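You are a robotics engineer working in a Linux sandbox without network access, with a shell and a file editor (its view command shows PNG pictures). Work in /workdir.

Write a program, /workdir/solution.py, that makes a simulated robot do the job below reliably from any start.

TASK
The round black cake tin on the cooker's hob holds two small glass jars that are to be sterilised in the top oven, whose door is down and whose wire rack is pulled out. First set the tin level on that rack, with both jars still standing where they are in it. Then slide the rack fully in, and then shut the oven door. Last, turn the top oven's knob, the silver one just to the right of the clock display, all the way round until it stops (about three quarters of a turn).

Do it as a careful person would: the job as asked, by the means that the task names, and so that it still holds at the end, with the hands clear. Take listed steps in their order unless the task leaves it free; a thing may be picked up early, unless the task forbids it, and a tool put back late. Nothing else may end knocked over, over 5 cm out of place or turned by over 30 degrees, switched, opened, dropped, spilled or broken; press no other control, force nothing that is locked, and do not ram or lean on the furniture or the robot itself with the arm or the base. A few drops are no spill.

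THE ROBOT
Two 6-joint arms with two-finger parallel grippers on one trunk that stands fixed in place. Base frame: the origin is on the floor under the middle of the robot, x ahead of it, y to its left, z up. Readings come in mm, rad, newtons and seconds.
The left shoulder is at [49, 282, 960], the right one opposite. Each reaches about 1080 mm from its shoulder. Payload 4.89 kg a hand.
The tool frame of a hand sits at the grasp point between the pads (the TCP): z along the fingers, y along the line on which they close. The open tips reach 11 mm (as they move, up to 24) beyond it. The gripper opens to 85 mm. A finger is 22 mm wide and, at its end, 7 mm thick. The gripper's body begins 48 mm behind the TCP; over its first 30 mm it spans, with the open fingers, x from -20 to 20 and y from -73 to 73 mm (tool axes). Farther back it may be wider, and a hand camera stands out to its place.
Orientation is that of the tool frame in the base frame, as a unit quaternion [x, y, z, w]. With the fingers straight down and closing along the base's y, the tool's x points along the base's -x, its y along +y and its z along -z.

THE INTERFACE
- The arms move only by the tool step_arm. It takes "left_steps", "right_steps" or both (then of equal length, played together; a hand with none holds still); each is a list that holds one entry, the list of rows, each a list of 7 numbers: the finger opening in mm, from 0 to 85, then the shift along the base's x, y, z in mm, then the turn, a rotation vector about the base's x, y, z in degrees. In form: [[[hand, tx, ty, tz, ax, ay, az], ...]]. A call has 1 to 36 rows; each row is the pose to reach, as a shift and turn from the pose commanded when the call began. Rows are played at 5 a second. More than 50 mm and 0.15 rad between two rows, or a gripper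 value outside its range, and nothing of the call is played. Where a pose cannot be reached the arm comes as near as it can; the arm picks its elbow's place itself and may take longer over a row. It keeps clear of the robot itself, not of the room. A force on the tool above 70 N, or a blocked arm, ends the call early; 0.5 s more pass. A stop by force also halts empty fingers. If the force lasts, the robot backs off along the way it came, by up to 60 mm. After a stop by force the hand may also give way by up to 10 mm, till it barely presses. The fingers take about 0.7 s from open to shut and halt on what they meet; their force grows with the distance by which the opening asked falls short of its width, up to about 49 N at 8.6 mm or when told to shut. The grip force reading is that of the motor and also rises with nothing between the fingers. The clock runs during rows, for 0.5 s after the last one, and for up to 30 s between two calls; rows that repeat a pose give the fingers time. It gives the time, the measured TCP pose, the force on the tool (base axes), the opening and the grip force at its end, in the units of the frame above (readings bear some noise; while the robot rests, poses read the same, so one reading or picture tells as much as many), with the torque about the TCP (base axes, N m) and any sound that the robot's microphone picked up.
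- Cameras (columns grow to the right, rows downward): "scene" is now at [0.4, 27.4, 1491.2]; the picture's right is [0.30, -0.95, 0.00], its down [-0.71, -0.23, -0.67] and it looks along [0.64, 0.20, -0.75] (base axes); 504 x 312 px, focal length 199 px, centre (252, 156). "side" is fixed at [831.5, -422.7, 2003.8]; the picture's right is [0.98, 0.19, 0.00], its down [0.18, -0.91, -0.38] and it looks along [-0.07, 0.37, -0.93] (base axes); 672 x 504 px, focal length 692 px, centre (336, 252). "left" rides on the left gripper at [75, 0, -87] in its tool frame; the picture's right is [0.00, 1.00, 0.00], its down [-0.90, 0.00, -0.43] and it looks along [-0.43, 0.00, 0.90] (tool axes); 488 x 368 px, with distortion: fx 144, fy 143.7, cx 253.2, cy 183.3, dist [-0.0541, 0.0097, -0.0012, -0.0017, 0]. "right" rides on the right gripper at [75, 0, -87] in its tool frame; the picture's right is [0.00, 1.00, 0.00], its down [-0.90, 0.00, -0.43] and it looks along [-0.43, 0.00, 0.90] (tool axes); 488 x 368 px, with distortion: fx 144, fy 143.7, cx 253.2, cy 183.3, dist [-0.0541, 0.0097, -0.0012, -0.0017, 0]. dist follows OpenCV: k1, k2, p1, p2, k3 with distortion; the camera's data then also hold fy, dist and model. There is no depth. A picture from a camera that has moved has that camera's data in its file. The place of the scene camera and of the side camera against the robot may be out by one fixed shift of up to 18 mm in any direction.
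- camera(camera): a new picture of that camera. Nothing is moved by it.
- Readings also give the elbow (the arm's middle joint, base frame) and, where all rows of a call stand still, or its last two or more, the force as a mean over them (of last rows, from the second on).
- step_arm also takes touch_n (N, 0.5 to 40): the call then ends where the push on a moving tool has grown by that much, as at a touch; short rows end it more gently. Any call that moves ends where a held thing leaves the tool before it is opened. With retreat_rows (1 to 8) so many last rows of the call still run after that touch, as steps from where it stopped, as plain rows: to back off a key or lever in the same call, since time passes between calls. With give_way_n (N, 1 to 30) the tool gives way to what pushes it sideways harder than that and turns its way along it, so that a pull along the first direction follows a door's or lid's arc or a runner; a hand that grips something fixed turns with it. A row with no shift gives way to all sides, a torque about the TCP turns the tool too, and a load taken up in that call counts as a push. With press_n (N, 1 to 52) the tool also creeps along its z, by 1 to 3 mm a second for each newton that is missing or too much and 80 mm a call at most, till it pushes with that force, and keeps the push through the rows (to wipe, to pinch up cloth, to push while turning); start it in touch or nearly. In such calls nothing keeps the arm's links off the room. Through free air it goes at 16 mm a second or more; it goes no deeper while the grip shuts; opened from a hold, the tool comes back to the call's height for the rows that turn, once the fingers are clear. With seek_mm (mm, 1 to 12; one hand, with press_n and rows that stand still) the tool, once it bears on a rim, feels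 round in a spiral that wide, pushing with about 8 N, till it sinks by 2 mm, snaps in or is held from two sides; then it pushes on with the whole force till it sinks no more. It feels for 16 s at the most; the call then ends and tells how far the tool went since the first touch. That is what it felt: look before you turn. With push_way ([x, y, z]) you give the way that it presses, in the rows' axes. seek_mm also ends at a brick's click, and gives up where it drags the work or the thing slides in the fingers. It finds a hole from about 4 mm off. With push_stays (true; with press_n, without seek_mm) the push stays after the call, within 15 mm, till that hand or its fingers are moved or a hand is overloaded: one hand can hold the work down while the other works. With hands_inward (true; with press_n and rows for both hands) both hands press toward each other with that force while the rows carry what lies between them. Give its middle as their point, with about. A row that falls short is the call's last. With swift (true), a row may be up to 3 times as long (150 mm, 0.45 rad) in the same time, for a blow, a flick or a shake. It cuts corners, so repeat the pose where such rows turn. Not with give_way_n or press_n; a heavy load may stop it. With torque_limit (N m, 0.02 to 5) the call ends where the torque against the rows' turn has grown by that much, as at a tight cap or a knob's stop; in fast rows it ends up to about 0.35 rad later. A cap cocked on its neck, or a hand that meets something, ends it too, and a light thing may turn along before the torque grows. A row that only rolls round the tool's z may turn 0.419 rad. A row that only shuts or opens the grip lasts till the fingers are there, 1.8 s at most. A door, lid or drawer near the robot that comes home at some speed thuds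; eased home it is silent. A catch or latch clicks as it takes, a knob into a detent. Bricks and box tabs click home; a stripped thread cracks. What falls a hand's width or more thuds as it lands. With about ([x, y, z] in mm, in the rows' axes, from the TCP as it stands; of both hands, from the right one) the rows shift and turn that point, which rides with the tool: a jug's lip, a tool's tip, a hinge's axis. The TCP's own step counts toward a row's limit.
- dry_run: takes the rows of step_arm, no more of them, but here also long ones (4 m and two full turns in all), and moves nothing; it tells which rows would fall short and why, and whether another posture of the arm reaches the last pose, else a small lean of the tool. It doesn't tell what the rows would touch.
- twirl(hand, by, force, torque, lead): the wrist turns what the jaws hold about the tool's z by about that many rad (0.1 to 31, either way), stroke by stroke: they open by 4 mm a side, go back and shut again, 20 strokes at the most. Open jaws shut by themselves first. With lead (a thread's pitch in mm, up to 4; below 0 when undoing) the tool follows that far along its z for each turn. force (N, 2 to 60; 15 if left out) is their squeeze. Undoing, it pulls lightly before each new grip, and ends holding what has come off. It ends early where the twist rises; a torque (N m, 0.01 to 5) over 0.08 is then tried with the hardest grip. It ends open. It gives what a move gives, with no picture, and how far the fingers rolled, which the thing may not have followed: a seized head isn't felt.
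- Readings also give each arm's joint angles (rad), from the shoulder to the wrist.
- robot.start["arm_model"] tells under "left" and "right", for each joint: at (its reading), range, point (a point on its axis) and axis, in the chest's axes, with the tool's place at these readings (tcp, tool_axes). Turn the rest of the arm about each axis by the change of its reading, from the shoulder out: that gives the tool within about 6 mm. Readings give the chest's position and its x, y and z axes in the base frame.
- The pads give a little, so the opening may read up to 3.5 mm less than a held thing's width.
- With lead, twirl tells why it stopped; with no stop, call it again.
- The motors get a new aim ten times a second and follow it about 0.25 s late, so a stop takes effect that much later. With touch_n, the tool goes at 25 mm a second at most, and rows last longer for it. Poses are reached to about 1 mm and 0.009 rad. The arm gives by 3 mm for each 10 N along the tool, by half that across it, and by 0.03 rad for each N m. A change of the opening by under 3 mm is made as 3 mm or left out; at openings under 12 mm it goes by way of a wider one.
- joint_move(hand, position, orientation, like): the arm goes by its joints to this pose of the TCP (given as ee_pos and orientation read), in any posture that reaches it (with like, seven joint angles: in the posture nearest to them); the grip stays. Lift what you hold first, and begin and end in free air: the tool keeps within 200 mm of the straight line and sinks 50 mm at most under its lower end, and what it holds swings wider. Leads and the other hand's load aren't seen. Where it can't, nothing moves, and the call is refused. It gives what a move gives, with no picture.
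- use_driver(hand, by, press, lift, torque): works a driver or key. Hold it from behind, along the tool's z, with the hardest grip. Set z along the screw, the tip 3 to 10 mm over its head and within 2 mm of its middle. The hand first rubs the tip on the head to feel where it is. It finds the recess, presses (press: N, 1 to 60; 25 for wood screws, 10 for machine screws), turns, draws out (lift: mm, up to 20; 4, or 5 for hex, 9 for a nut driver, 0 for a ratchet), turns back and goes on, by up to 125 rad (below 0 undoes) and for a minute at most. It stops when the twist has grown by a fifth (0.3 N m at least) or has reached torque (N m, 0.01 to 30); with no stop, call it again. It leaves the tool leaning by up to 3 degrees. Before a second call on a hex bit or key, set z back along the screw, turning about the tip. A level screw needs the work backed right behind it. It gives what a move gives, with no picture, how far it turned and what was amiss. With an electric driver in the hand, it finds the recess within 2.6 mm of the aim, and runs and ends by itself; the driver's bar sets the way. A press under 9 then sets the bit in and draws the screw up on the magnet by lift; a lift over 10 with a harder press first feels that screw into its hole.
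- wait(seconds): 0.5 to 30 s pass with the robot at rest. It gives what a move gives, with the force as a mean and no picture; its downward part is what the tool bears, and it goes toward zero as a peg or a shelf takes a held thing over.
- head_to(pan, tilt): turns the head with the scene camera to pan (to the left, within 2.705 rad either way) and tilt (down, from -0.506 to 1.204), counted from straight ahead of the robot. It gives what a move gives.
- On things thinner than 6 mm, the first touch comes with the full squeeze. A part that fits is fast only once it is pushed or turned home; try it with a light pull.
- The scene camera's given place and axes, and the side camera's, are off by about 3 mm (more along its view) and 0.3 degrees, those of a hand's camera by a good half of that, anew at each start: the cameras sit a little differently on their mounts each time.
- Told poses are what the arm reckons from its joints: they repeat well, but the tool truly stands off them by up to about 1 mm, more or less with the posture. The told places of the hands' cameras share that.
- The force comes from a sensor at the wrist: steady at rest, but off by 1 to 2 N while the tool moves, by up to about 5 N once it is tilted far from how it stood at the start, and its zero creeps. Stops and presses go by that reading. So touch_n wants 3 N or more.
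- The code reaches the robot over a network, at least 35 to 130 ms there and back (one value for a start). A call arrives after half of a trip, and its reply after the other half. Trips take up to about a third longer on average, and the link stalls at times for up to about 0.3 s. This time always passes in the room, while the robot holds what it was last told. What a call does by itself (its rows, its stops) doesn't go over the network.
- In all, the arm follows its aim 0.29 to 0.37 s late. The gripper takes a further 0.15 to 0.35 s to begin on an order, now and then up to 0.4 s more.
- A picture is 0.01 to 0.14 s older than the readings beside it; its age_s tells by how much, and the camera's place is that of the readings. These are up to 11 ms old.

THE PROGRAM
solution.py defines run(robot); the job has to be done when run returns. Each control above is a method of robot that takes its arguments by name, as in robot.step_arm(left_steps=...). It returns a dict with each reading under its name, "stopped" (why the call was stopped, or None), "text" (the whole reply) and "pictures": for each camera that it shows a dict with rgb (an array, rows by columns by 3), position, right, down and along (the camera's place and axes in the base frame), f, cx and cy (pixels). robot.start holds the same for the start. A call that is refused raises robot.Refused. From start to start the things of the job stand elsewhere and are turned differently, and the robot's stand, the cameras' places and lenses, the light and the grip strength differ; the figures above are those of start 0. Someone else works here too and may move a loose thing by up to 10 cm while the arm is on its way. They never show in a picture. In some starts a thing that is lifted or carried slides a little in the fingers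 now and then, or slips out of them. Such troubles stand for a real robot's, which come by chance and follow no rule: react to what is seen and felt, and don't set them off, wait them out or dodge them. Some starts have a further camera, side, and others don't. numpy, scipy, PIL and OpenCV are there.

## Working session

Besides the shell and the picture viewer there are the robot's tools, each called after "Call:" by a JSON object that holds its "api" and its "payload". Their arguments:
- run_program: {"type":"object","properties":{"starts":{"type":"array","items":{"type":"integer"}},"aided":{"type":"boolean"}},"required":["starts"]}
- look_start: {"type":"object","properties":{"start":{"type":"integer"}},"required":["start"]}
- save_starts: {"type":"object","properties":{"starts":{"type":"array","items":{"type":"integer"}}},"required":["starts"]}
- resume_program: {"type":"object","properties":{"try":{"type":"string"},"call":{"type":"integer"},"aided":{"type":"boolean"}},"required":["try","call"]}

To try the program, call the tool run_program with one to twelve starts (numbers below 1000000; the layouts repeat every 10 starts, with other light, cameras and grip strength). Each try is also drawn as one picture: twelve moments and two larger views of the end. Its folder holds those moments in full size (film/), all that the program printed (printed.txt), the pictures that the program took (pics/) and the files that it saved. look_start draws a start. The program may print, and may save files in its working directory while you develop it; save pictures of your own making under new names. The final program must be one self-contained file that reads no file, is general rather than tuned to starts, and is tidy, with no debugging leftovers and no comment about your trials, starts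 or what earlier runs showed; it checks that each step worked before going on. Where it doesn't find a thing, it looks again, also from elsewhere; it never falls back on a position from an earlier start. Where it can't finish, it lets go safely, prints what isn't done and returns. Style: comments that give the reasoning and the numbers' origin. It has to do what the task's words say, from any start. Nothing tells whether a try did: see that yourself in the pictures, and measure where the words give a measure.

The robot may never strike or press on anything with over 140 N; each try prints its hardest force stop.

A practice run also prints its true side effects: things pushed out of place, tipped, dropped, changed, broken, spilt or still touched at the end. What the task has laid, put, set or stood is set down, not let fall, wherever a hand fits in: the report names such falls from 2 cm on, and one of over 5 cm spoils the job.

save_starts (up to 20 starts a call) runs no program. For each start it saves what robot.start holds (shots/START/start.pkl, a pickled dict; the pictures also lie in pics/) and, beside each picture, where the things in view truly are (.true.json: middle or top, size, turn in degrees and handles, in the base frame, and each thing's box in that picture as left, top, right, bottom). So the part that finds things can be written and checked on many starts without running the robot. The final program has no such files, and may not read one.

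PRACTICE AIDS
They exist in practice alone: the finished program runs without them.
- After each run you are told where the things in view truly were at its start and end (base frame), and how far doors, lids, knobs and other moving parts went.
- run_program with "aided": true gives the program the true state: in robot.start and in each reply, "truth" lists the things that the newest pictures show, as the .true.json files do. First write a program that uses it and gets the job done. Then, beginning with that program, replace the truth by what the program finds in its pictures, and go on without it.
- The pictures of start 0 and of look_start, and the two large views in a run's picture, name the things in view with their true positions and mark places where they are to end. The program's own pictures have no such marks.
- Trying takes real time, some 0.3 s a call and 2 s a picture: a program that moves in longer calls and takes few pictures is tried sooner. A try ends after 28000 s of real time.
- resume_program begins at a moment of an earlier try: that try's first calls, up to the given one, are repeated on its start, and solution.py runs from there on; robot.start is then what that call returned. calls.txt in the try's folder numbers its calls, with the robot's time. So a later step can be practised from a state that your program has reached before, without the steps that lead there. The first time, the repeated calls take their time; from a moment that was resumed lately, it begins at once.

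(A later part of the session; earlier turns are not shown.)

Call:
{"api": "run_program", "payload": {"starts": [0,3,8,2], "aided": true}}

```text
start 0: the program crashed; ended at 86 s after 53 calls; force stops 0; side effects: none; picture: runs/010_start0/film.png
truly, at the start (base frame, mm): cake tin middle [966.0, 151.0, 948.0], turned -135.0 degrees; top oven rack top [806.0, 113.0, 610.0], turned -45.0 degrees; top oven rack middle [805.0, 112.0, 606.0], slid to 260.0 (shut 0.0, open 260.0); top oven door middle [720.0, 27.0, 553.0], turned to 88.0 degrees (shut 0.0, open 88.0); top oven knob middle [911.0, -30.0, 842.0], turned to -0.0 degrees (shut 0.0, open 280.0); front left ring knob middle [614.0, 267.0, 842.0], turned to -0.0 degrees (shut 0.0, open 200.0); front right ring knob middle [663.0, 218.0, 842.0], turned to -0.0 degrees (shut 0.0, open 200.0); rear left ring knob middle [713.0, 168.0, 842.0], turned to -0.0 degrees (shut 0.0, open 200.0); rear right ring knob middle [762.0, 119.0, 842.0], turned to -0.0 degrees (shut 0.0, open 200.0); yoghurt jar middle [943.0, 174.0, 949.0], turned -135.0 degrees; yoghurt jar middle [989.0, 129.0, 949.0], turned -135.0 degrees
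truly, at the end (base frame, mm): cake tin middle [903.0, 310.0, 647.0], turned -135.0 degrees; top oven rack middle [989.0, 296.0, 606.0], slid to 0.0 (shut 0.0, open 260.0); top oven door middle [720.0, 27.0, 553.0], turned to 88.0 degrees (shut 0.0, open 88.0); top oven knob middle [911.0, -30.0, 842.0], turned to -0.0 degrees (shut 0.0, open 280.0); rear right ring knob middle [762.0, 119.0, 842.0], turned to -0.0 degrees (shut 0.0, open 200.0); rear left ring knob middle [713.0, 168.0, 842.0], turned to -0.0 degrees (shut 0.0, open 200.0); front right ring knob middle [663.0, 218.0, 842.0], turned to -0.0 degrees (shut 0.0, open 200.0); front left ring knob middle [614.0, 267.0, 842.0], turned to -0.0 degrees (shut 0.0, open 200.0); main oven door middle [803.0, 110.0, 325.0], turned to 0.0 degrees (shut 0.0, open 88.0); main oven knob middle [960.0, -79.0, 842.0], turned to -0.0 degrees (shut 0.0, open 280.0); yoghurt jar middle [899.0, 325.0, 648.0], turned -136.0 degrees; yoghurt jar middle [962.0, 282.0, 648.0], turned -132.0 degrees; end unit drawer middle [581.0, 637.0, 772.0], slid to 0.0 (shut 0.0, open 450.0); telephone box middle [721.0, 764.0, 1052.0], turned -115.0 degrees
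truly, parts that move: top oven rack slides from 0 (shut) to 260 (open) mm: 260 at the start, 0 to 260 on the way, 0 at the end; top oven door turns from 0 (shut) to 88 (open) degrees: 88 at the start, 88 to 88 on the way, 88 at the end; top oven knob turns from 0 (shut) to 280 (open) degrees: -0 at the start, -0 to -0 on the way, -0 at the end; front left ring knob turns from 0 (shut) to 200 (open) degrees: -0 at the start, -0 to -0 on the way, -0 at the end; front right ring knob turns from 0 (shut) to 200 (open) degrees: -0 at the start, -0 to -0 on the way, -0 at the end; rear left ring knob turns from 0 (shut) to 200 (open) degrees: -0 at the start, -0 to -0 on the way, -0 at the end; rear right ring knob turns from 0 (shut) to 200 (open) degrees: -0 at the start, -0 to -0 on the way, -0 at the end; end unit drawer slides from 0 (shut) to 450 (open) mm: 0 at the start, 0 to 0 on the way, 0 at the end
Traceback (most recent call last):
  File "solution.py", line 566, in run
    shut_door(rig)
    ~~~~~~~~~^^^^^
  File "solution.py", line 511, in shut_door
    arm.travel(point - 60 * tool[:, 2], tool, flipped); log(arm, 'pre'); shot(rig, arm.side, 'doorpre')
    ~~~~~~~~~~^^^^^^^^^^^^^^^^^^^^^^^^^^^^^^^^^^^^^^^^
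  File "solution.py", line 318, in travel
    self.travel_to_joints(inverse(self.side, point, axes, flipped)[0])
    ~~~~~~~~~~~~~~~~~~~~~^^^^^^^^^^^^^^^^^^^^^^^^^^^^^^^^^^^^^^^^^^^^^
  File "solution.py", line 306, in travel_to_joints
    for via in self.route(goal):
               ~~~~~~~~~~^^^^^^
  File "solution.py", line 302, in route
    raise Failed(f"the {self.side} arm has no free way to its next place")
<run_path>.Failed: the right arm has no free way to its next place

start 3: the program ran to its end; ended at 142 s after 78 calls; force stops 0; side effects: none; picture: runs/010_start3/film.png
truly, at the start (base frame, mm): cake tin middle [790.0, -580.0, 948.0], turned -180.0 degrees; top oven rack top [650.0, -490.0, 610.0], turned -90.0 degrees; top oven rack middle [649.0, -490.0, 606.0], slid to 260.0 (shut 0.0, open 260.0); top oven door middle [529.0, -490.0, 553.0], turned to 88.0 degrees (shut 0.0, open 88.0); top oven knob middle [623.0, -665.0, 842.0], turned to -0.0 degrees (shut 0.0, open 280.0); rear right ring knob middle [623.0, -455.0, 842.0], turned to -0.0 degrees (shut 0.0, open 200.0); rear left ring knob middle [623.0, -385.0, 842.0], turned to -0.0 degrees (shut 0.0, open 200.0); front right ring knob middle [623.0, -315.0, 842.0], turned to -0.0 degrees (shut 0.0, open 200.0); yoghurt jar middle [790.0, -548.0, 949.0], turned -180.0 degrees; yoghurt jar middle [790.0, -612.0, 949.0], turned 180.0 degrees; front left ring knob middle [623.0, -245.0, 842.0], turned to -0.0 degrees (shut 0.0, open 200.0); main oven knob middle [623.0, -735.0, 842.0], turned to -0.0 degrees (shut 0.0, open 280.0)
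truly, at the end (base frame, mm): cake tin middle [860.0, -495.0, 647.0], turned 175.0 degrees; top oven rack middle [909.0, -490.0, 606.0], slid to 0.0 (shut 0.0, open 260.0); top oven door middle [644.0, -490.0, 670.0], turned to 0.0 degrees (shut 0.0, open 88.0); top oven knob middle [623.0, -665.0, 842.0], turned to 278.8 degrees (shut 0.0, open 280.0); main oven knob middle [623.0, -735.0, 842.0], turned to -0.0 degrees (shut 0.0, open 280.0); rear right ring knob middle [623.0, -455.0, 842.0], turned to -0.0 degrees (shut 0.0, open 200.0); rear left ring knob middle [623.0, -385.0, 842.0], turned to -0.0 degrees (shut 0.0, open 200.0); front right ring knob middle [623.0, -315.0, 842.0], turned to -0.0 degrees (shut 0.0, open 200.0); yoghurt jar middle [859.0, -528.0, 648.0], turned 174.0 degrees; yoghurt jar middle [863.0, -463.0, 648.0], turned 176.0 degrees; front left ring knob middle [623.0, -245.0, 842.0], turned to -0.0 degrees (shut 0.0, open 200.0)
truly, parts that move: top oven rack slides from 0 (shut) to 260 (open) mm: 260 at the start, -0 to 260 on the way, 0 at the end; top oven door turns from 0 (shut) to 88 (open) degrees: 88 at the start, -0 to 88 on the way, 0 at the end; top oven knob turns from 0 (shut) to 280 (open) degrees: -0 at the start, -0 to 279.2 on the way, 278.8 at the end; rear right ring knob turns from 0 (shut) to 200 (open) degrees: -0 at the start, -0 to -0 on the way, -0 at the end; rear left ring knob turns from 0 (shut) to 200 (open) degrees: -0 at the start, -0 to -0 on the way, -0 at the end; front right ring knob turns from 0 (shut) to 200 (open) degrees: -0 at the start, -0 to -0 on the way, -0 at the end; front left ring knob turns from 0 (shut) to 200 (open) degrees: -0 at the start, -0 to -0 on the way, -0 at the end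; main oven knob turns from 0 (shut) to 280 (open) degrees: -0 at the start, -0 to -0 on the way, -0 at the end

start 8: the program crashed; ended at 36 s after 25 calls; force stops 0; side effects: cake tin is still touched; picture: runs/010_start8/film.png
truly, at the start (base frame, mm): cake tin middle [1063.0, 101.0, 948.0], turned -135.0 degrees; top oven rack top [841.0, 78.0, 610.0], turned -45.0 degrees; top oven rack middle [841.0, 77.0, 606.0], slid to 260.0 (shut 0.0, open 260.0); top oven door middle [756.0, -8.0, 553.0], turned to 88.0 degrees (shut 0.0, open 88.0); top oven knob middle [946.0, -65.0, 842.0], turned to -0.0 degrees (shut 0.0, open 280.0); front left ring knob middle [649.0, 232.0, 842.0], turned to -0.0 degrees (shut 0.0, open 200.0); front right ring knob middle [698.0, 182.0, 842.0], turned to -0.0 degrees (shut 0.0, open 200.0); rear left ring knob middle [748.0, 133.0, 842.0], turned to -0.0 degrees (shut 0.0, open 200.0); rear right ring knob middle [797.0, 83.0, 842.0], turned to -0.0 degrees (shut 0.0, open 200.0)
truly, at the end (base frame, mm): cake tin middle [951.0, 56.0, 986.0], turned -127.0 degrees; top oven rack top [841.0, 78.0, 610.0], turned -45.0 degrees; top oven rack middle [841.0, 77.0, 606.0], slid to 260.0 (shut 0.0, open 260.0); top oven door middle [756.0, -8.0, 553.0], turned to 88.0 degrees (shut 0.0, open 88.0); top oven knob middle [946.0, -65.0, 842.0], turned to -0.0 degrees (shut 0.0, open 280.0); yoghurt jar middle [978.0, 36.0, 986.0], turned -128.0 degrees; yoghurt jar middle [926.0, 75.0, 986.0], turned -127.0 degrees; main oven knob middle [995.0, -115.0, 842.0], turned to -0.0 degrees (shut 0.0, open 280.0); rear right ring knob middle [797.0, 83.0, 842.0], turned to -0.0 degrees (shut 0.0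, open 200.0); rear left ring knob middle [748.0, 133.0, 842.0], turned to -0.0 degrees (shut 0.0, open 200.0); front right ring knob middle [698.0, 182.0, 842.0], turned to -0.0 degrees (shut 0.0, open 200.0); front left ring knob middle [649.0, 232.0, 842.0], turned to -0.0 degrees (shut 0.0, open 200.0)
truly, parts that move: top oven rack slides from 0 (shut) to 260 (open) mm: 260 at the start, 260 to 260 on the way, 260 at the end; top oven door turns from 0 (shut) to 88 (open) degrees: 88 at the start, 88 to 88 on the way, 88 at the end; top oven knob turns from 0 (shut) to 280 (open) degrees: -0 at the start, -0 to -0 on the way, -0 at the end; front left ring knob turns from 0 (shut) to 200 (open) degrees: -0 at the start, -0 to -0 on the way, -0 at the end; front right ring knob turns from 0 (shut) to 200 (open) degrees: -0 at the start, -0 to -0 on the way, -0 at the end; rear left ring knob turns from 0 (shut) to 200 (open) degrees: -0 at the start, -0 to -0 on the way, -0 at the end; rear right ring knob turns from 0 (shut) to 200 (open) degrees: -0 at the start, -0 to -0 on the way, -0 at the end; end unit drawer slides from 0 (shut) to 450 (open) mm: 0 at the start, 0 to 0 on the way, 0 at the end
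Traceback (most recent call last):
  File "solution.py", line 564, in run
    move_tin(rig)
    ~~~~~~~~^^^^^
  File "solution.py", line 438, in move_tin
    go(arm, cooker.to_base(foot + offset), tool, step=25, ease=True); log(arm, 'carry'); shot(rig, arm.side, 'carry')
    ~~^^^^^^^^^^^^^^^^^^^^^^^^^^^^^^^^^^^^^^^^^^^^^^^^^^^^^^^^^^^^^^
  File "solution.py", line 422, in go
    raise Failed(f"the {arm.side} hand did not get where it should: {stopped}")
<run_path>.Failed: the left hand did not get where it should: None

start 2: the program crashed; ended at 88 s after 54 calls; force stops 0; side effects: none; picture: runs/010_start2/film.png
truly, at the start (base frame, mm): cake tin middle [1025.0, 205.0, 948.0], turned -135.0 degrees; top oven rack top [771.0, 148.0, 610.0], turned -45.0 degrees; top oven rack middle [770.0, 148.0, 606.0], slid to 260.0 (shut 0.0, open 260.0); top oven door middle [685.0, 63.0, 553.0], turned to 88.0 degrees (shut 0.0, open 88.0); top oven knob middle [875.0, 5.0, 842.0], turned to 0.0 degrees (shut 0.0, open 280.0); front left ring knob middle [578.0, 302.0, 842.0], turned to -0.0 degrees (shut 0.0, open 200.0); front right ring knob middle [628.0, 253.0, 842.0], turned to -0.0 degrees (shut 0.0, open 200.0); rear left ring knob middle [677.0, 203.0, 842.0], turned to -0.0 degrees (shut 0.0, open 200.0); rear right ring knob middle [727.0, 154.0, 842.0], turned to -0.0 degrees (shut 0.0, open 200.0)
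truly, at the end (base frame, mm): cake tin middle [924.0, 302.0, 647.0], turned -154.0 degrees; top oven rack top [955.0, 332.0, 610.0], turned -45.0 degrees; top oven rack middle [954.0, 332.0, 606.0], slid to 0.0 (shut 0.0, open 260.0); top oven door middle [685.0, 63.0, 553.0], turned to 88.0 degrees (shut 0.0, open 88.0); top oven knob middle [875.0, 5.0, 842.0], turned to 0.0 degrees (shut 0.0, open 280.0); rear right ring knob middle [727.0, 154.0, 842.0], turned to -0.0 degrees (shut 0.0, open 200.0); rear left ring knob middle [677.0, 203.0, 842.0], turned to -0.0 degrees (shut 0.0, open 200.0); front right ring knob middle [628.0, 253.0, 842.0], turned to -0.0 degrees (shut 0.0, open 200.0); main oven knob middle [925.0, -44.0, 842.0], turned to -0.0 degrees (shut 0.0, open 280.0); main oven door middle [767.0, 145.0, 325.0], turned to 0.0 degrees (shut 0.0, open 88.0); front left ring knob middle [578.0, 302.0, 842.0], turned to -0.0 degrees (shut 0.0, open 200.0); yoghurt jar middle [972.0, 253.0, 648.0], turned -143.0 degrees; yoghurt jar middle [915.0, 332.0, 648.0], turned -150.0 degrees; socket tower middle [488.0, 813.0, 1031.0], turned -75.0 degrees; end unit drawer middle [545.0, 673.0, 772.0], slid to 0.0 (shut 0.0, open 450.0); telephone box middle [686.0, 799.0, 1052.0], turned -115.0 degrees
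truly, parts that move: top oven rack slides from 0 (shut) to 260 (open) mm: 260 at the start, -0 to 260 on the way, 0 at the end; top oven door turns from 0 (shut) to 88 (open) degrees: 88 at the start, 88 to 88 on the way, 88 at the end; top oven knob turns from 0 (shut) to 280 (open) degrees: 0 at the start, 0 to 0 on the way, 0 at the end; front left ring knob turns from 0 (shut) to 200 (open) degrees: -0 at the start, -0 to -0 on the way, -0 at the end; front right ring knob turns from 0 (shut) to 200 (open) degrees: -0 at the start, -0 to -0 on the way, -0 at the end; rear left ring knob turns from 0 (shut) to 200 (open) degrees: -0 at the start, -0 to -0 on the way, -0 at the end; rear right ring knob turns from 0 (shut) to 200 (open) degrees: -0 at the start, -0 to -0 on the way, -0 at the end; end unit drawer slides from 0 (shut) to 450 (open) mm: 0 at the start, 0 to 0 on the way, 0 at the end
Traceback (most recent call last):
  File "solution.py", line 566, in run
    shut_door(rig)
    ~~~~~~~~~^^^^^
  File "solution.py", line 511, in shut_door
    arm.travel(point - 60 * tool[:, 2], tool, flipped); log(arm, 'pre'); shot(rig, arm.side, 'doorpre')
    ~~~~~~~~~~^^^^^^^^^^^^^^^^^^^^^^^^^^^^^^^^^^^^^^^^
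  File "solution.py", line 318, in travel
    self.travel_to_joints(inverse(self.side, point, axes, flipped)[0])
    ~~~~~~~~~~~~~~~~~~~~~^^^^^^^^^^^^^^^^^^^^^^^^^^^^^^^^^^^^^^^^^^^^^
  File "solution.py", line 306, in travel_to_joints
    for via in self.route(goal):
               ~~~~~~~~~~^^^^^^
  File "solution.py", line 302, in route
    raise Failed(f"the {self.side} arm has no free way to its next place")
<run_path>.Failed: the right arm has no free way to its next place
```

```bash
cd /workdir; ls; cat src/a_core.py
```

```text
ex1.py
ex2.py
ex3.py
ex4.py
kin.py
lib0.py
log.txt
mont.py
off2.py
offl.py
p1.py
p2.py
p3.py
pics
plan0.py
runs
shots
solution.py
src
start0
summ.py
v
vis.py
import itertools

import cv2
import numpy as np
from scipy.optimize import minimize
from scipy.spatial.transform import Rotation

UP = np.array([0.0, 0.0, 1.0])

# ---------------------------------------------------------------------------
# The cooker, measured on it. Its frame has the origin on the floor under the
# middle of the door's hinge; d points into the oven, l to the left, z up (mm).
# ---------------------------------------------------------------------------
HOB_Z = 911
KNOB_Z, KNOB_D, KNOB_RADIUS = 842, -28, 16.5
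KNOB_LS = (245, 175, 105, 35, -175, -245)
OVEN_KNOB_L = -175                  # the first knob to the right of the clock
KNOB_TURN = np.radians(280)
CLOCK = (0, -68, 846)
HINGE_Z, DOOR_LENGTH, DOOR_HALF_WIDTH = 552, 234, 281
RACK_Z, RACK_TRAVEL = 607, 260      # the middle of its wires; their top is 3 mm higher
RACK_FRONT_D, RACK_HALF_WIDTH = -208, 235
RACK_HANDLE_D, RACK_HANDLE_HALF_WIDTH = -236, 80
TIN_RADIUS, TIN_HEIGHT = 103, 75


class Failed(Exception):
    """A step could not be done; the message says why."""


def unit(v):
    return np.asarray(v, float) / np.linalg.norm(v)


def turn(axis, angle):
    return Rotation.from_rotvec(unit(axis) * angle).as_matrix()


def heading(degrees):
    return np.array([np.cos(np.radians(degrees)), np.sin(np.radians(degrees)), 0.0])


def polyline(points, step=45):
    """Points along a chain of straight lines, at most step apart."""
    points = np.asarray(points, float)
    legs = [np.linspace(a, b, int(np.linalg.norm(b - a) / step) + 1, endpoint=False)
            for a, b in zip(points[:-1], points[1:])]
    return np.vstack(legs + [points[-1]])


class Cooker:
    """Where the cooker stands, and how its moving parts stand."""

    def __init__(self, x, y, yaw):
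        self.place(x, y, yaw)
        self.door = 2.0         # degrees above level: 2 is down, 90 is shut
        self.rack_in = 0.0      # mm that the rack has been pushed in
        self.tin = None         # middle of the tin's foot, in the cooker's frame

    def place(self, x, y, yaw):
        self.pose = np.array([x, y, yaw], float)
        self.origin, self.axes = np.array([x, y, 0.0]), turn(UP, yaw)

    def to_base(self, points):
        return np.asarray(points, float) @ self.axes.T + self.origin

    def from_base(self, points):
        return (np.asarray(points, float) - self.origin) @ self.axes

    def tool(self, pitch, yaw=0, roll=0):
        """Tool axes that face the cooker, pitch degrees below level; at roll 0 the camera is underneath."""
        pitched = turn([0, 1, 0], np.radians(90 + pitch))
        return self.axes @ turn(UP, np.radians(yaw)) @ pitched @ turn(UP, np.radians(roll))


# ---------------------------------------------------------------------------
# Kinematics. The lengths and ranges are those of robot.start["arm_model"],
# turned back to zero readings; the left arm is the right one's mirror image.
# ---------------------------------------------------------------------------
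SHOULDER = np.array([60.0, -420.0, 960.0])
UPPER_ARM, FOREARM, WRIST_SIDE, WRIST_LINK, HAND = 425, 392, 134, 100, 242
LIMITS = np.radians([[-170, 170], [-95, 112], [2, 164], [-66, 273], [-170, 170], [-175, 175]])
MIRROR = {"right": np.ones(3), "left": np.array([1.0, -1.0, 1.0])}


def inverse(side, points, axes, flipped):
    """Joint angles for tool poses (NaN where out of reach), with the wrist plain or flipped."""
    points = np.atleast_2d(points) * MIRROR[side]
    axes = np.broadcast_to(axes, (len(points), 3, 3))
    x, z = axes[:, :, 0] * MIRROR[side], axes[:, :, 2] * MIRROR[side]
    wrist = points - HAND * z - SHOULDER
    with np.errstate(invalid="ignore", divide="ignore"):
        pan = np.arctan2(wrist[:, 1], wrist[:, 0]) - np.arcsin(WRIST_SIDE / np.hypot(*wrist[:, :2].T))
        out = np.stack([np.cos(pan), np.sin(pan), 0 * pan], 1)
        across = np.cross(UP, out)
        bend = np.arccos((z * across).sum(1)) * (-1 if flipped else 1)
        link = np.cross(z, across) / np.sin(bend)[:, None]
        end = wrist - WRIST_LINK * link
        reach, rise = (end * out).sum(1), end[:, 2]
        elbow = np.arccos((reach ** 2 + rise ** 2 - UPPER_ARM ** 2 - FOREARM ** 2) / (2 * UPPER_ARM * FOREARM))
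        lift = np.arctan2(reach, rise) - np.arctan2(FOREARM * np.sin(elbow), UPPER_ARM + FOREARM * np.cos(elbow))
        pitch = lift + elbow + np.arctan2(link[:, 2], (link * out).sum(1))
        middle = LIMITS[3].mean()
        pitch = (pitch - middle + np.pi) % (2 * np.pi) + middle - np.pi
        roll = np.arctan2((np.cross(x, link) * z).sum(1), -(link * x).sum(1))
    return np.stack([pan, lift, elbow, pitch, bend, roll], 1)


def forward(side, joints):
    """Tool poses for joint angles, and balls (middles, radii by part) that fill the arm's shape."""
    pan, lift, elbow, pitch, bend, roll = np.atleast_2d(joints).T[:, :, None]
    out = np.hstack([np.cos(pan), np.sin(pan), 0 * pan])
    across = np.cross(UP, out)
    knee = SHOULDER + UPPER_ARM * (np.sin(lift) * out + np.cos(lift) * UP)
    end = knee + FOREARM * (np.sin(lift + elbow) * out + np.cos(lift + elbow) * UP)
    link = np.cos(pitch - lift - elbow) * out + np.sin(pitch - lift - elbow) * UP
    z = np.cos(bend) * across - np.sin(bend) * np.cross(link, across)
    x = -np.cos(roll) * link - np.sin(roll) * np.cross(z, link)
    root, knee, end, across, link, x, z = (v * MIRROR[side] for v in (SHOULDER + 0 * z, knee, end, across, link, x, z))
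    y = np.cross(z, x)
    wrist = end + WRIST_SIDE * across + WRIST_LINK * link
    tcp = wrist + HAND * z

    def tube(a, b, count, radius):
        return [(a + (b - a) * t, radius) for t in np.linspace(0, 1, count)]

    parts = {
        "root": [(root, 62), (root - 100 * UP, 70)],
        "upper": tube(root + 138 * across, knee + 138 * across, 8, 56) + tube(knee, knee + 70 * across, 2, 58),
        "fore": tube(knee + 7 * across, end + 7 * across, 9, 43)[1:],
        "wrist": (tube(end - 15 * across, end + 70 * across, 2, 43) + tube(wrist - 115 * link, wrist - 50 * link, 2, 42)
                  + tube(wrist - 20 * z, wrist + 65 * z, 3, 43)),
        "hand": (tube(tcp - 135 * z, tcp - 95 * z, 2, 42) + tube(tcp - 60 * z - 50 * y, tcp - 60 * z + 50 * y, 3, 22)
                 + [(tcp + 75 * x - 92 * z, 30)]),
        "fingers": tube(tcp - 40 * y, tcp + 40 * y, 3, 20),
    }
    balls = {name: (np.stack([c for c, _ in part], 1), np.array([r for _, r in part], float))
             for name, part in parts.items()}
    return tcp, np.stack([x, y, z], 2), balls


def box_distance(points, low, high):
    outside = np.maximum(np.array(low) - points, points - np.array(high))
    return np.linalg.norm(np.maximum(outside, 0), axis=-1) + np.minimum(outside.max(-1), 0)


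def gather(balls, names):
    return (np.concatenate([balls[n][0] for n in names], 1), np.concatenate([balls[n][1] for n in names]))


def gap_between(one, other):
    (a, ra), (b, rb) = one, other
    return (np.linalg.norm(a[:, :, None] - b[:, None], axis=-1) - ra[:, None] - rb).min((1, 2))


def joint_room(joints):
    """Degrees left to the nearest joint stop, stretched elbow or straight wrist along a tool path."""
    if np.isnan(joints).any() or np.abs(np.diff(joints, axis=0)).max(initial=0) > 1:
        return -np.inf
    stops = np.minimum(joints - LIMITS[:, 0], LIMITS[:, 1] - joints).min()
    return np.degrees(min(stops, joints[:, 2].min() - 0.15, np.abs(joints[:, 4]).min() - 0.2))


class Arm:
    """One arm: its readings, its clearance from the room, and its moves."""

    def __init__(self, rig, side):
        self.rig, self.side = rig, side
        self.grip = 85.0

    def read(self, name):
        return np.array(self.rig.reply[f"{self.side}_{name}"], float)

    @property
    def position(self):
        return self.read("ee_pos")

    @property
    def axes(self):
        return Rotation.from_quat(self.read("orientation")).as_matrix()

    @property
    def joints(self):
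        return np.delete(self.read("joint angles"), 2)      # the third reading is no joint on this arm

    @property
    def flipped(self):
        return self.joints[4] < 0

    @property
    def other(self):
        return self.rig.arms["left" if self.side == "right" else "right"]

    def clearance(self, joints, working=False, door=None, rack_in=None, with_other=True):
        """For each posture, the least gap (mm) to the kitchen and the robot. Working fingers may touch."""
        cooker = self.rig.cooker
        balls = forward(self.side, joints)[2]
        moving = ["upper", "fore", "wrist", "hand"] + ([] if working else ["fingers"])
        middles, radii = gather(balls, moving)
        gaps = [box_distance(middles, (-200, -540, 760), (165, 540, 800)),      # the plate under the arms
                box_distance(middles, (-90, -90, 0), (90, 90, 1560))]           # the trunk and the head
        if cooker is not None:
            p = cooker.from_base(middles)
            rack_in = cooker.rack_in if rack_in is None else rack_in
            gaps += [box_distance(p, low, high) for low, high in (
                ((-12, -300, 790), (700, 300, HOB_Z)),                          # control panel and hob
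                ((-32, -263, 825), (0, 263, 860)),                              # knobs
                ((0, -300, 0), (700, 300, 560)),                                # lower oven
                ((-35, 300, 0), (700, 3000, HOB_Z)),                            # cupboards with their handles
                ((-35, -3000, 0), (700, -300, HOB_Z)),
                ((0, 245, 0), (700, 300, HOB_Z)),                               # the oven's side walls
                ((0, -300, 0), (700, -245, HOB_Z)),
                ((180, 420, 0), (700, 3000, 1250)),                             # things kept on the worktop
                ((-3000, -3000, 0), (-1100, -150, 2200)),                       # fridge and tall cupboard opposite
                ((RACK_HANDLE_D - 4 + rack_in, -240, 600), (450, 240, 612)))]   # rack
            angle = np.radians(np.reshape(cooker.door if door is None else door, (-1, 1)))
            d, up = p[..., 0], p[..., 2] - HINGE_Z
            on_door = np.stack([up * np.sin(angle) - d * np.cos(angle), p[..., 1],
                                d * np.sin(angle) + up * np.cos(angle)], -1)
            gaps += [box_distance(on_door, (0, -DOOR_HALF_WIDTH, -12), (DOOR_LENGTH, DOOR_HALF_WIDTH, 12)),
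                     box_distance(on_door, (184, -250, -55), (204, 250, 0))]    # its handle
            if cooker.tin is not None and not working:
                gaps.append(box_distance(p - cooker.tin, (-TIN_RADIUS, -TIN_RADIUS, 0),
                                         (TIN_RADIUS, TIN_RADIUS, TIN_HEIGHT)))
        gaps = [(np.min(gaps, 0) - radii).min(1),
                gap_between(gather(balls, ["root", "upper"]), gather(balls, ["wrist", "hand", "fingers"])),
                gap_between(balls["fore"], gather(balls, ["hand", "fingers"]))]
        if with_other:
            others = forward(self.other.side, self.other.joints)[2]
            gaps.append(gap_between((middles, radii), gather(others, others)))
        return np.min(gaps, 0)

    def rate(self, points, axes, flipped, **state):
        """How comfortable a tool path is: its least gap in mm, with a degree of joint room counted as 2 mm."""
        joints = inverse(self.side, points, axes, flipped)
        room = 2 * joint_room(joints)
        return min(room, self.clearance(joints, **state).min()) if room > 0 else -np.inf

    def play(self, rows, **options):
        rows = [[float(v) for v in row] for row in rows]
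        return self.rig.call("step_arm", **{f"{self.side}_steps": [rows]}, **options)

    def follow(self, points, axes=None, **options):
        """Plays one row for each pose; returns why it stopped early, or None."""
        axes = np.broadcast_to(self.axes if axes is None else axes, (len(points), 3, 3))
        for first in range(0, len(points), 35):
            here, held = self.position, self.axes
            rows = [[self.grip, *(p - here), *Rotation.from_matrix(r @ held.T).as_rotvec(degrees=True)]
                    for p, r in zip(points[first:first + 35], axes[first:first + 35])]
            stopped = self.play(rows + rows[-1:], **options)["stopped"]
            if stopped:
                return stopped
        return None

    def move(self, point, axes=None, step=35, ease=False, **options):
        """A straight move, step mm a row; with ease it speeds up and slows down gradually."""
        here, held = self.position, self.axes
        twist = Rotation.from_matrix((held if axes is None else axes) @ held.T).as_rotvec()
        count = max(np.linalg.norm(point - here) / step, np.linalg.norm(twist) / 0.12)
        t = np.linspace(0, 1, int(count * (np.pi / 2 if ease else 1)) + 2)[1:, None]
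        if ease:
            t = (1 - np.cos(np.pi * t)) / 2
        return self.follow(here + t * (point - here), Rotation.from_rotvec(t * twist).as_matrix() @ held, **options)

        self.grip = opening
        self.play([[opening, 0, 0, 0, 0, 0, 0]] * 2)

    def route(self, goal):
        """Postures that lead to the goal through free air: straight in joint space, else round by via postures."""
        start = self.joints
        ends = self.clearance(np.array([start, goal]))

        def free(a, b):
            path = np.linspace(a, b, int(np.abs(b - a).max() / 0.04) + 2)
            # 45 mm are kept, but less close to an end that itself has less.
            need = np.minimum(45, np.minimum(ends[0] - 3 + 40 * np.abs(path - start).max(1),
                                             ends[1] - 3 + 40 * np.abs(path - goal).max(1)))
            return (self.clearance(path[::4]) > need[::4]).all() and (self.clearance(path) > need).all()

        def length(path):
            return np.linalg.norm(np.diff(path, axis=0) * (3, 3, 2, 1, 1, 0.3), axis=1).sum()

        if free(start, goal):
            return [goal]
        chance = np.random.default_rng(0)
        vias = start + (goal - start) * chance.random((1500, 1))
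        vias += chance.normal(size=vias.shape) * chance.random((1500, 1)) * (0.5, 0.6, 0.6, 1.2, 1.2, 0.8)
        # Only the space ahead of the robot has been seen, so the upper arm does not lean far back.
        vias = vias[((vias > LIMITS[:, 0] + 0.1) & (vias < LIMITS[:, 1] - 0.1)).all(1) & (vias[:, 1] > -0.6)]
        vias = sorted(vias[self.clearance(vias) > 55], key=lambda v: length([start, v, goal]))[:250]
        early, late = [], []
        for via in vias:
            from_start, to_goal = free(start, via), free(via, goal)
            if from_start and to_goal:
                return [via, goal]
            early += [via] * bool(from_start)
            late += [via] * bool(to_goal)
        for a, b in sorted(itertools.product(early, late), key=lambda ab: length([start, *ab, goal]))[:300]:
            if free(a, b):
                return [a, b, goal]
        raise Failed(f"the {self.side} arm has no free way to its next place")

    def travel_to_joints(self, goal):
        """Goes along the route in short legs, so that joint_move has no room to choose a way of its own."""
        for via in self.route(goal):
            start = self.joints
            legs = int(np.abs((via - start) * (1, 1, 1, 1, 1, 0.3)).max() / 0.7) + 1
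            for joints in np.linspace(start, via, legs + 1)[1:]:
                point, axes, _ = forward(self.side, joints)
                reply = self.rig.call("joint_move", hand=self.side, position=point[0].tolist(),
                                      orientation=Rotation.from_matrix(axes[0]).as_quat().tolist(),
                                      like=np.insert(joints, 2, 0).tolist())
                if reply["stopped"]:
                    raise Failed(f"the {self.side} arm was stopped on its way: {reply['stopped']}")

    def travel(self, point, axes, flipped):
        self.travel_to_joints(inverse(self.side, point, axes, flipped)[0])


class Rig:
    """The robot with its newest readings, and the cooker once it has been found."""

    def __init__(self, robot):
        self.robot, self.reply, self.cooker = robot, robot.start, None
        self.arms = {side: Arm(self, side) for side in ("left", "right")}

    def call(self, control, **arguments):
        self.reply = getattr(self.robot, control)(**arguments)
        return self.reply

    def picture(self, camera):
        return self.robot.camera(camera=camera)["pictures"][camera]
```

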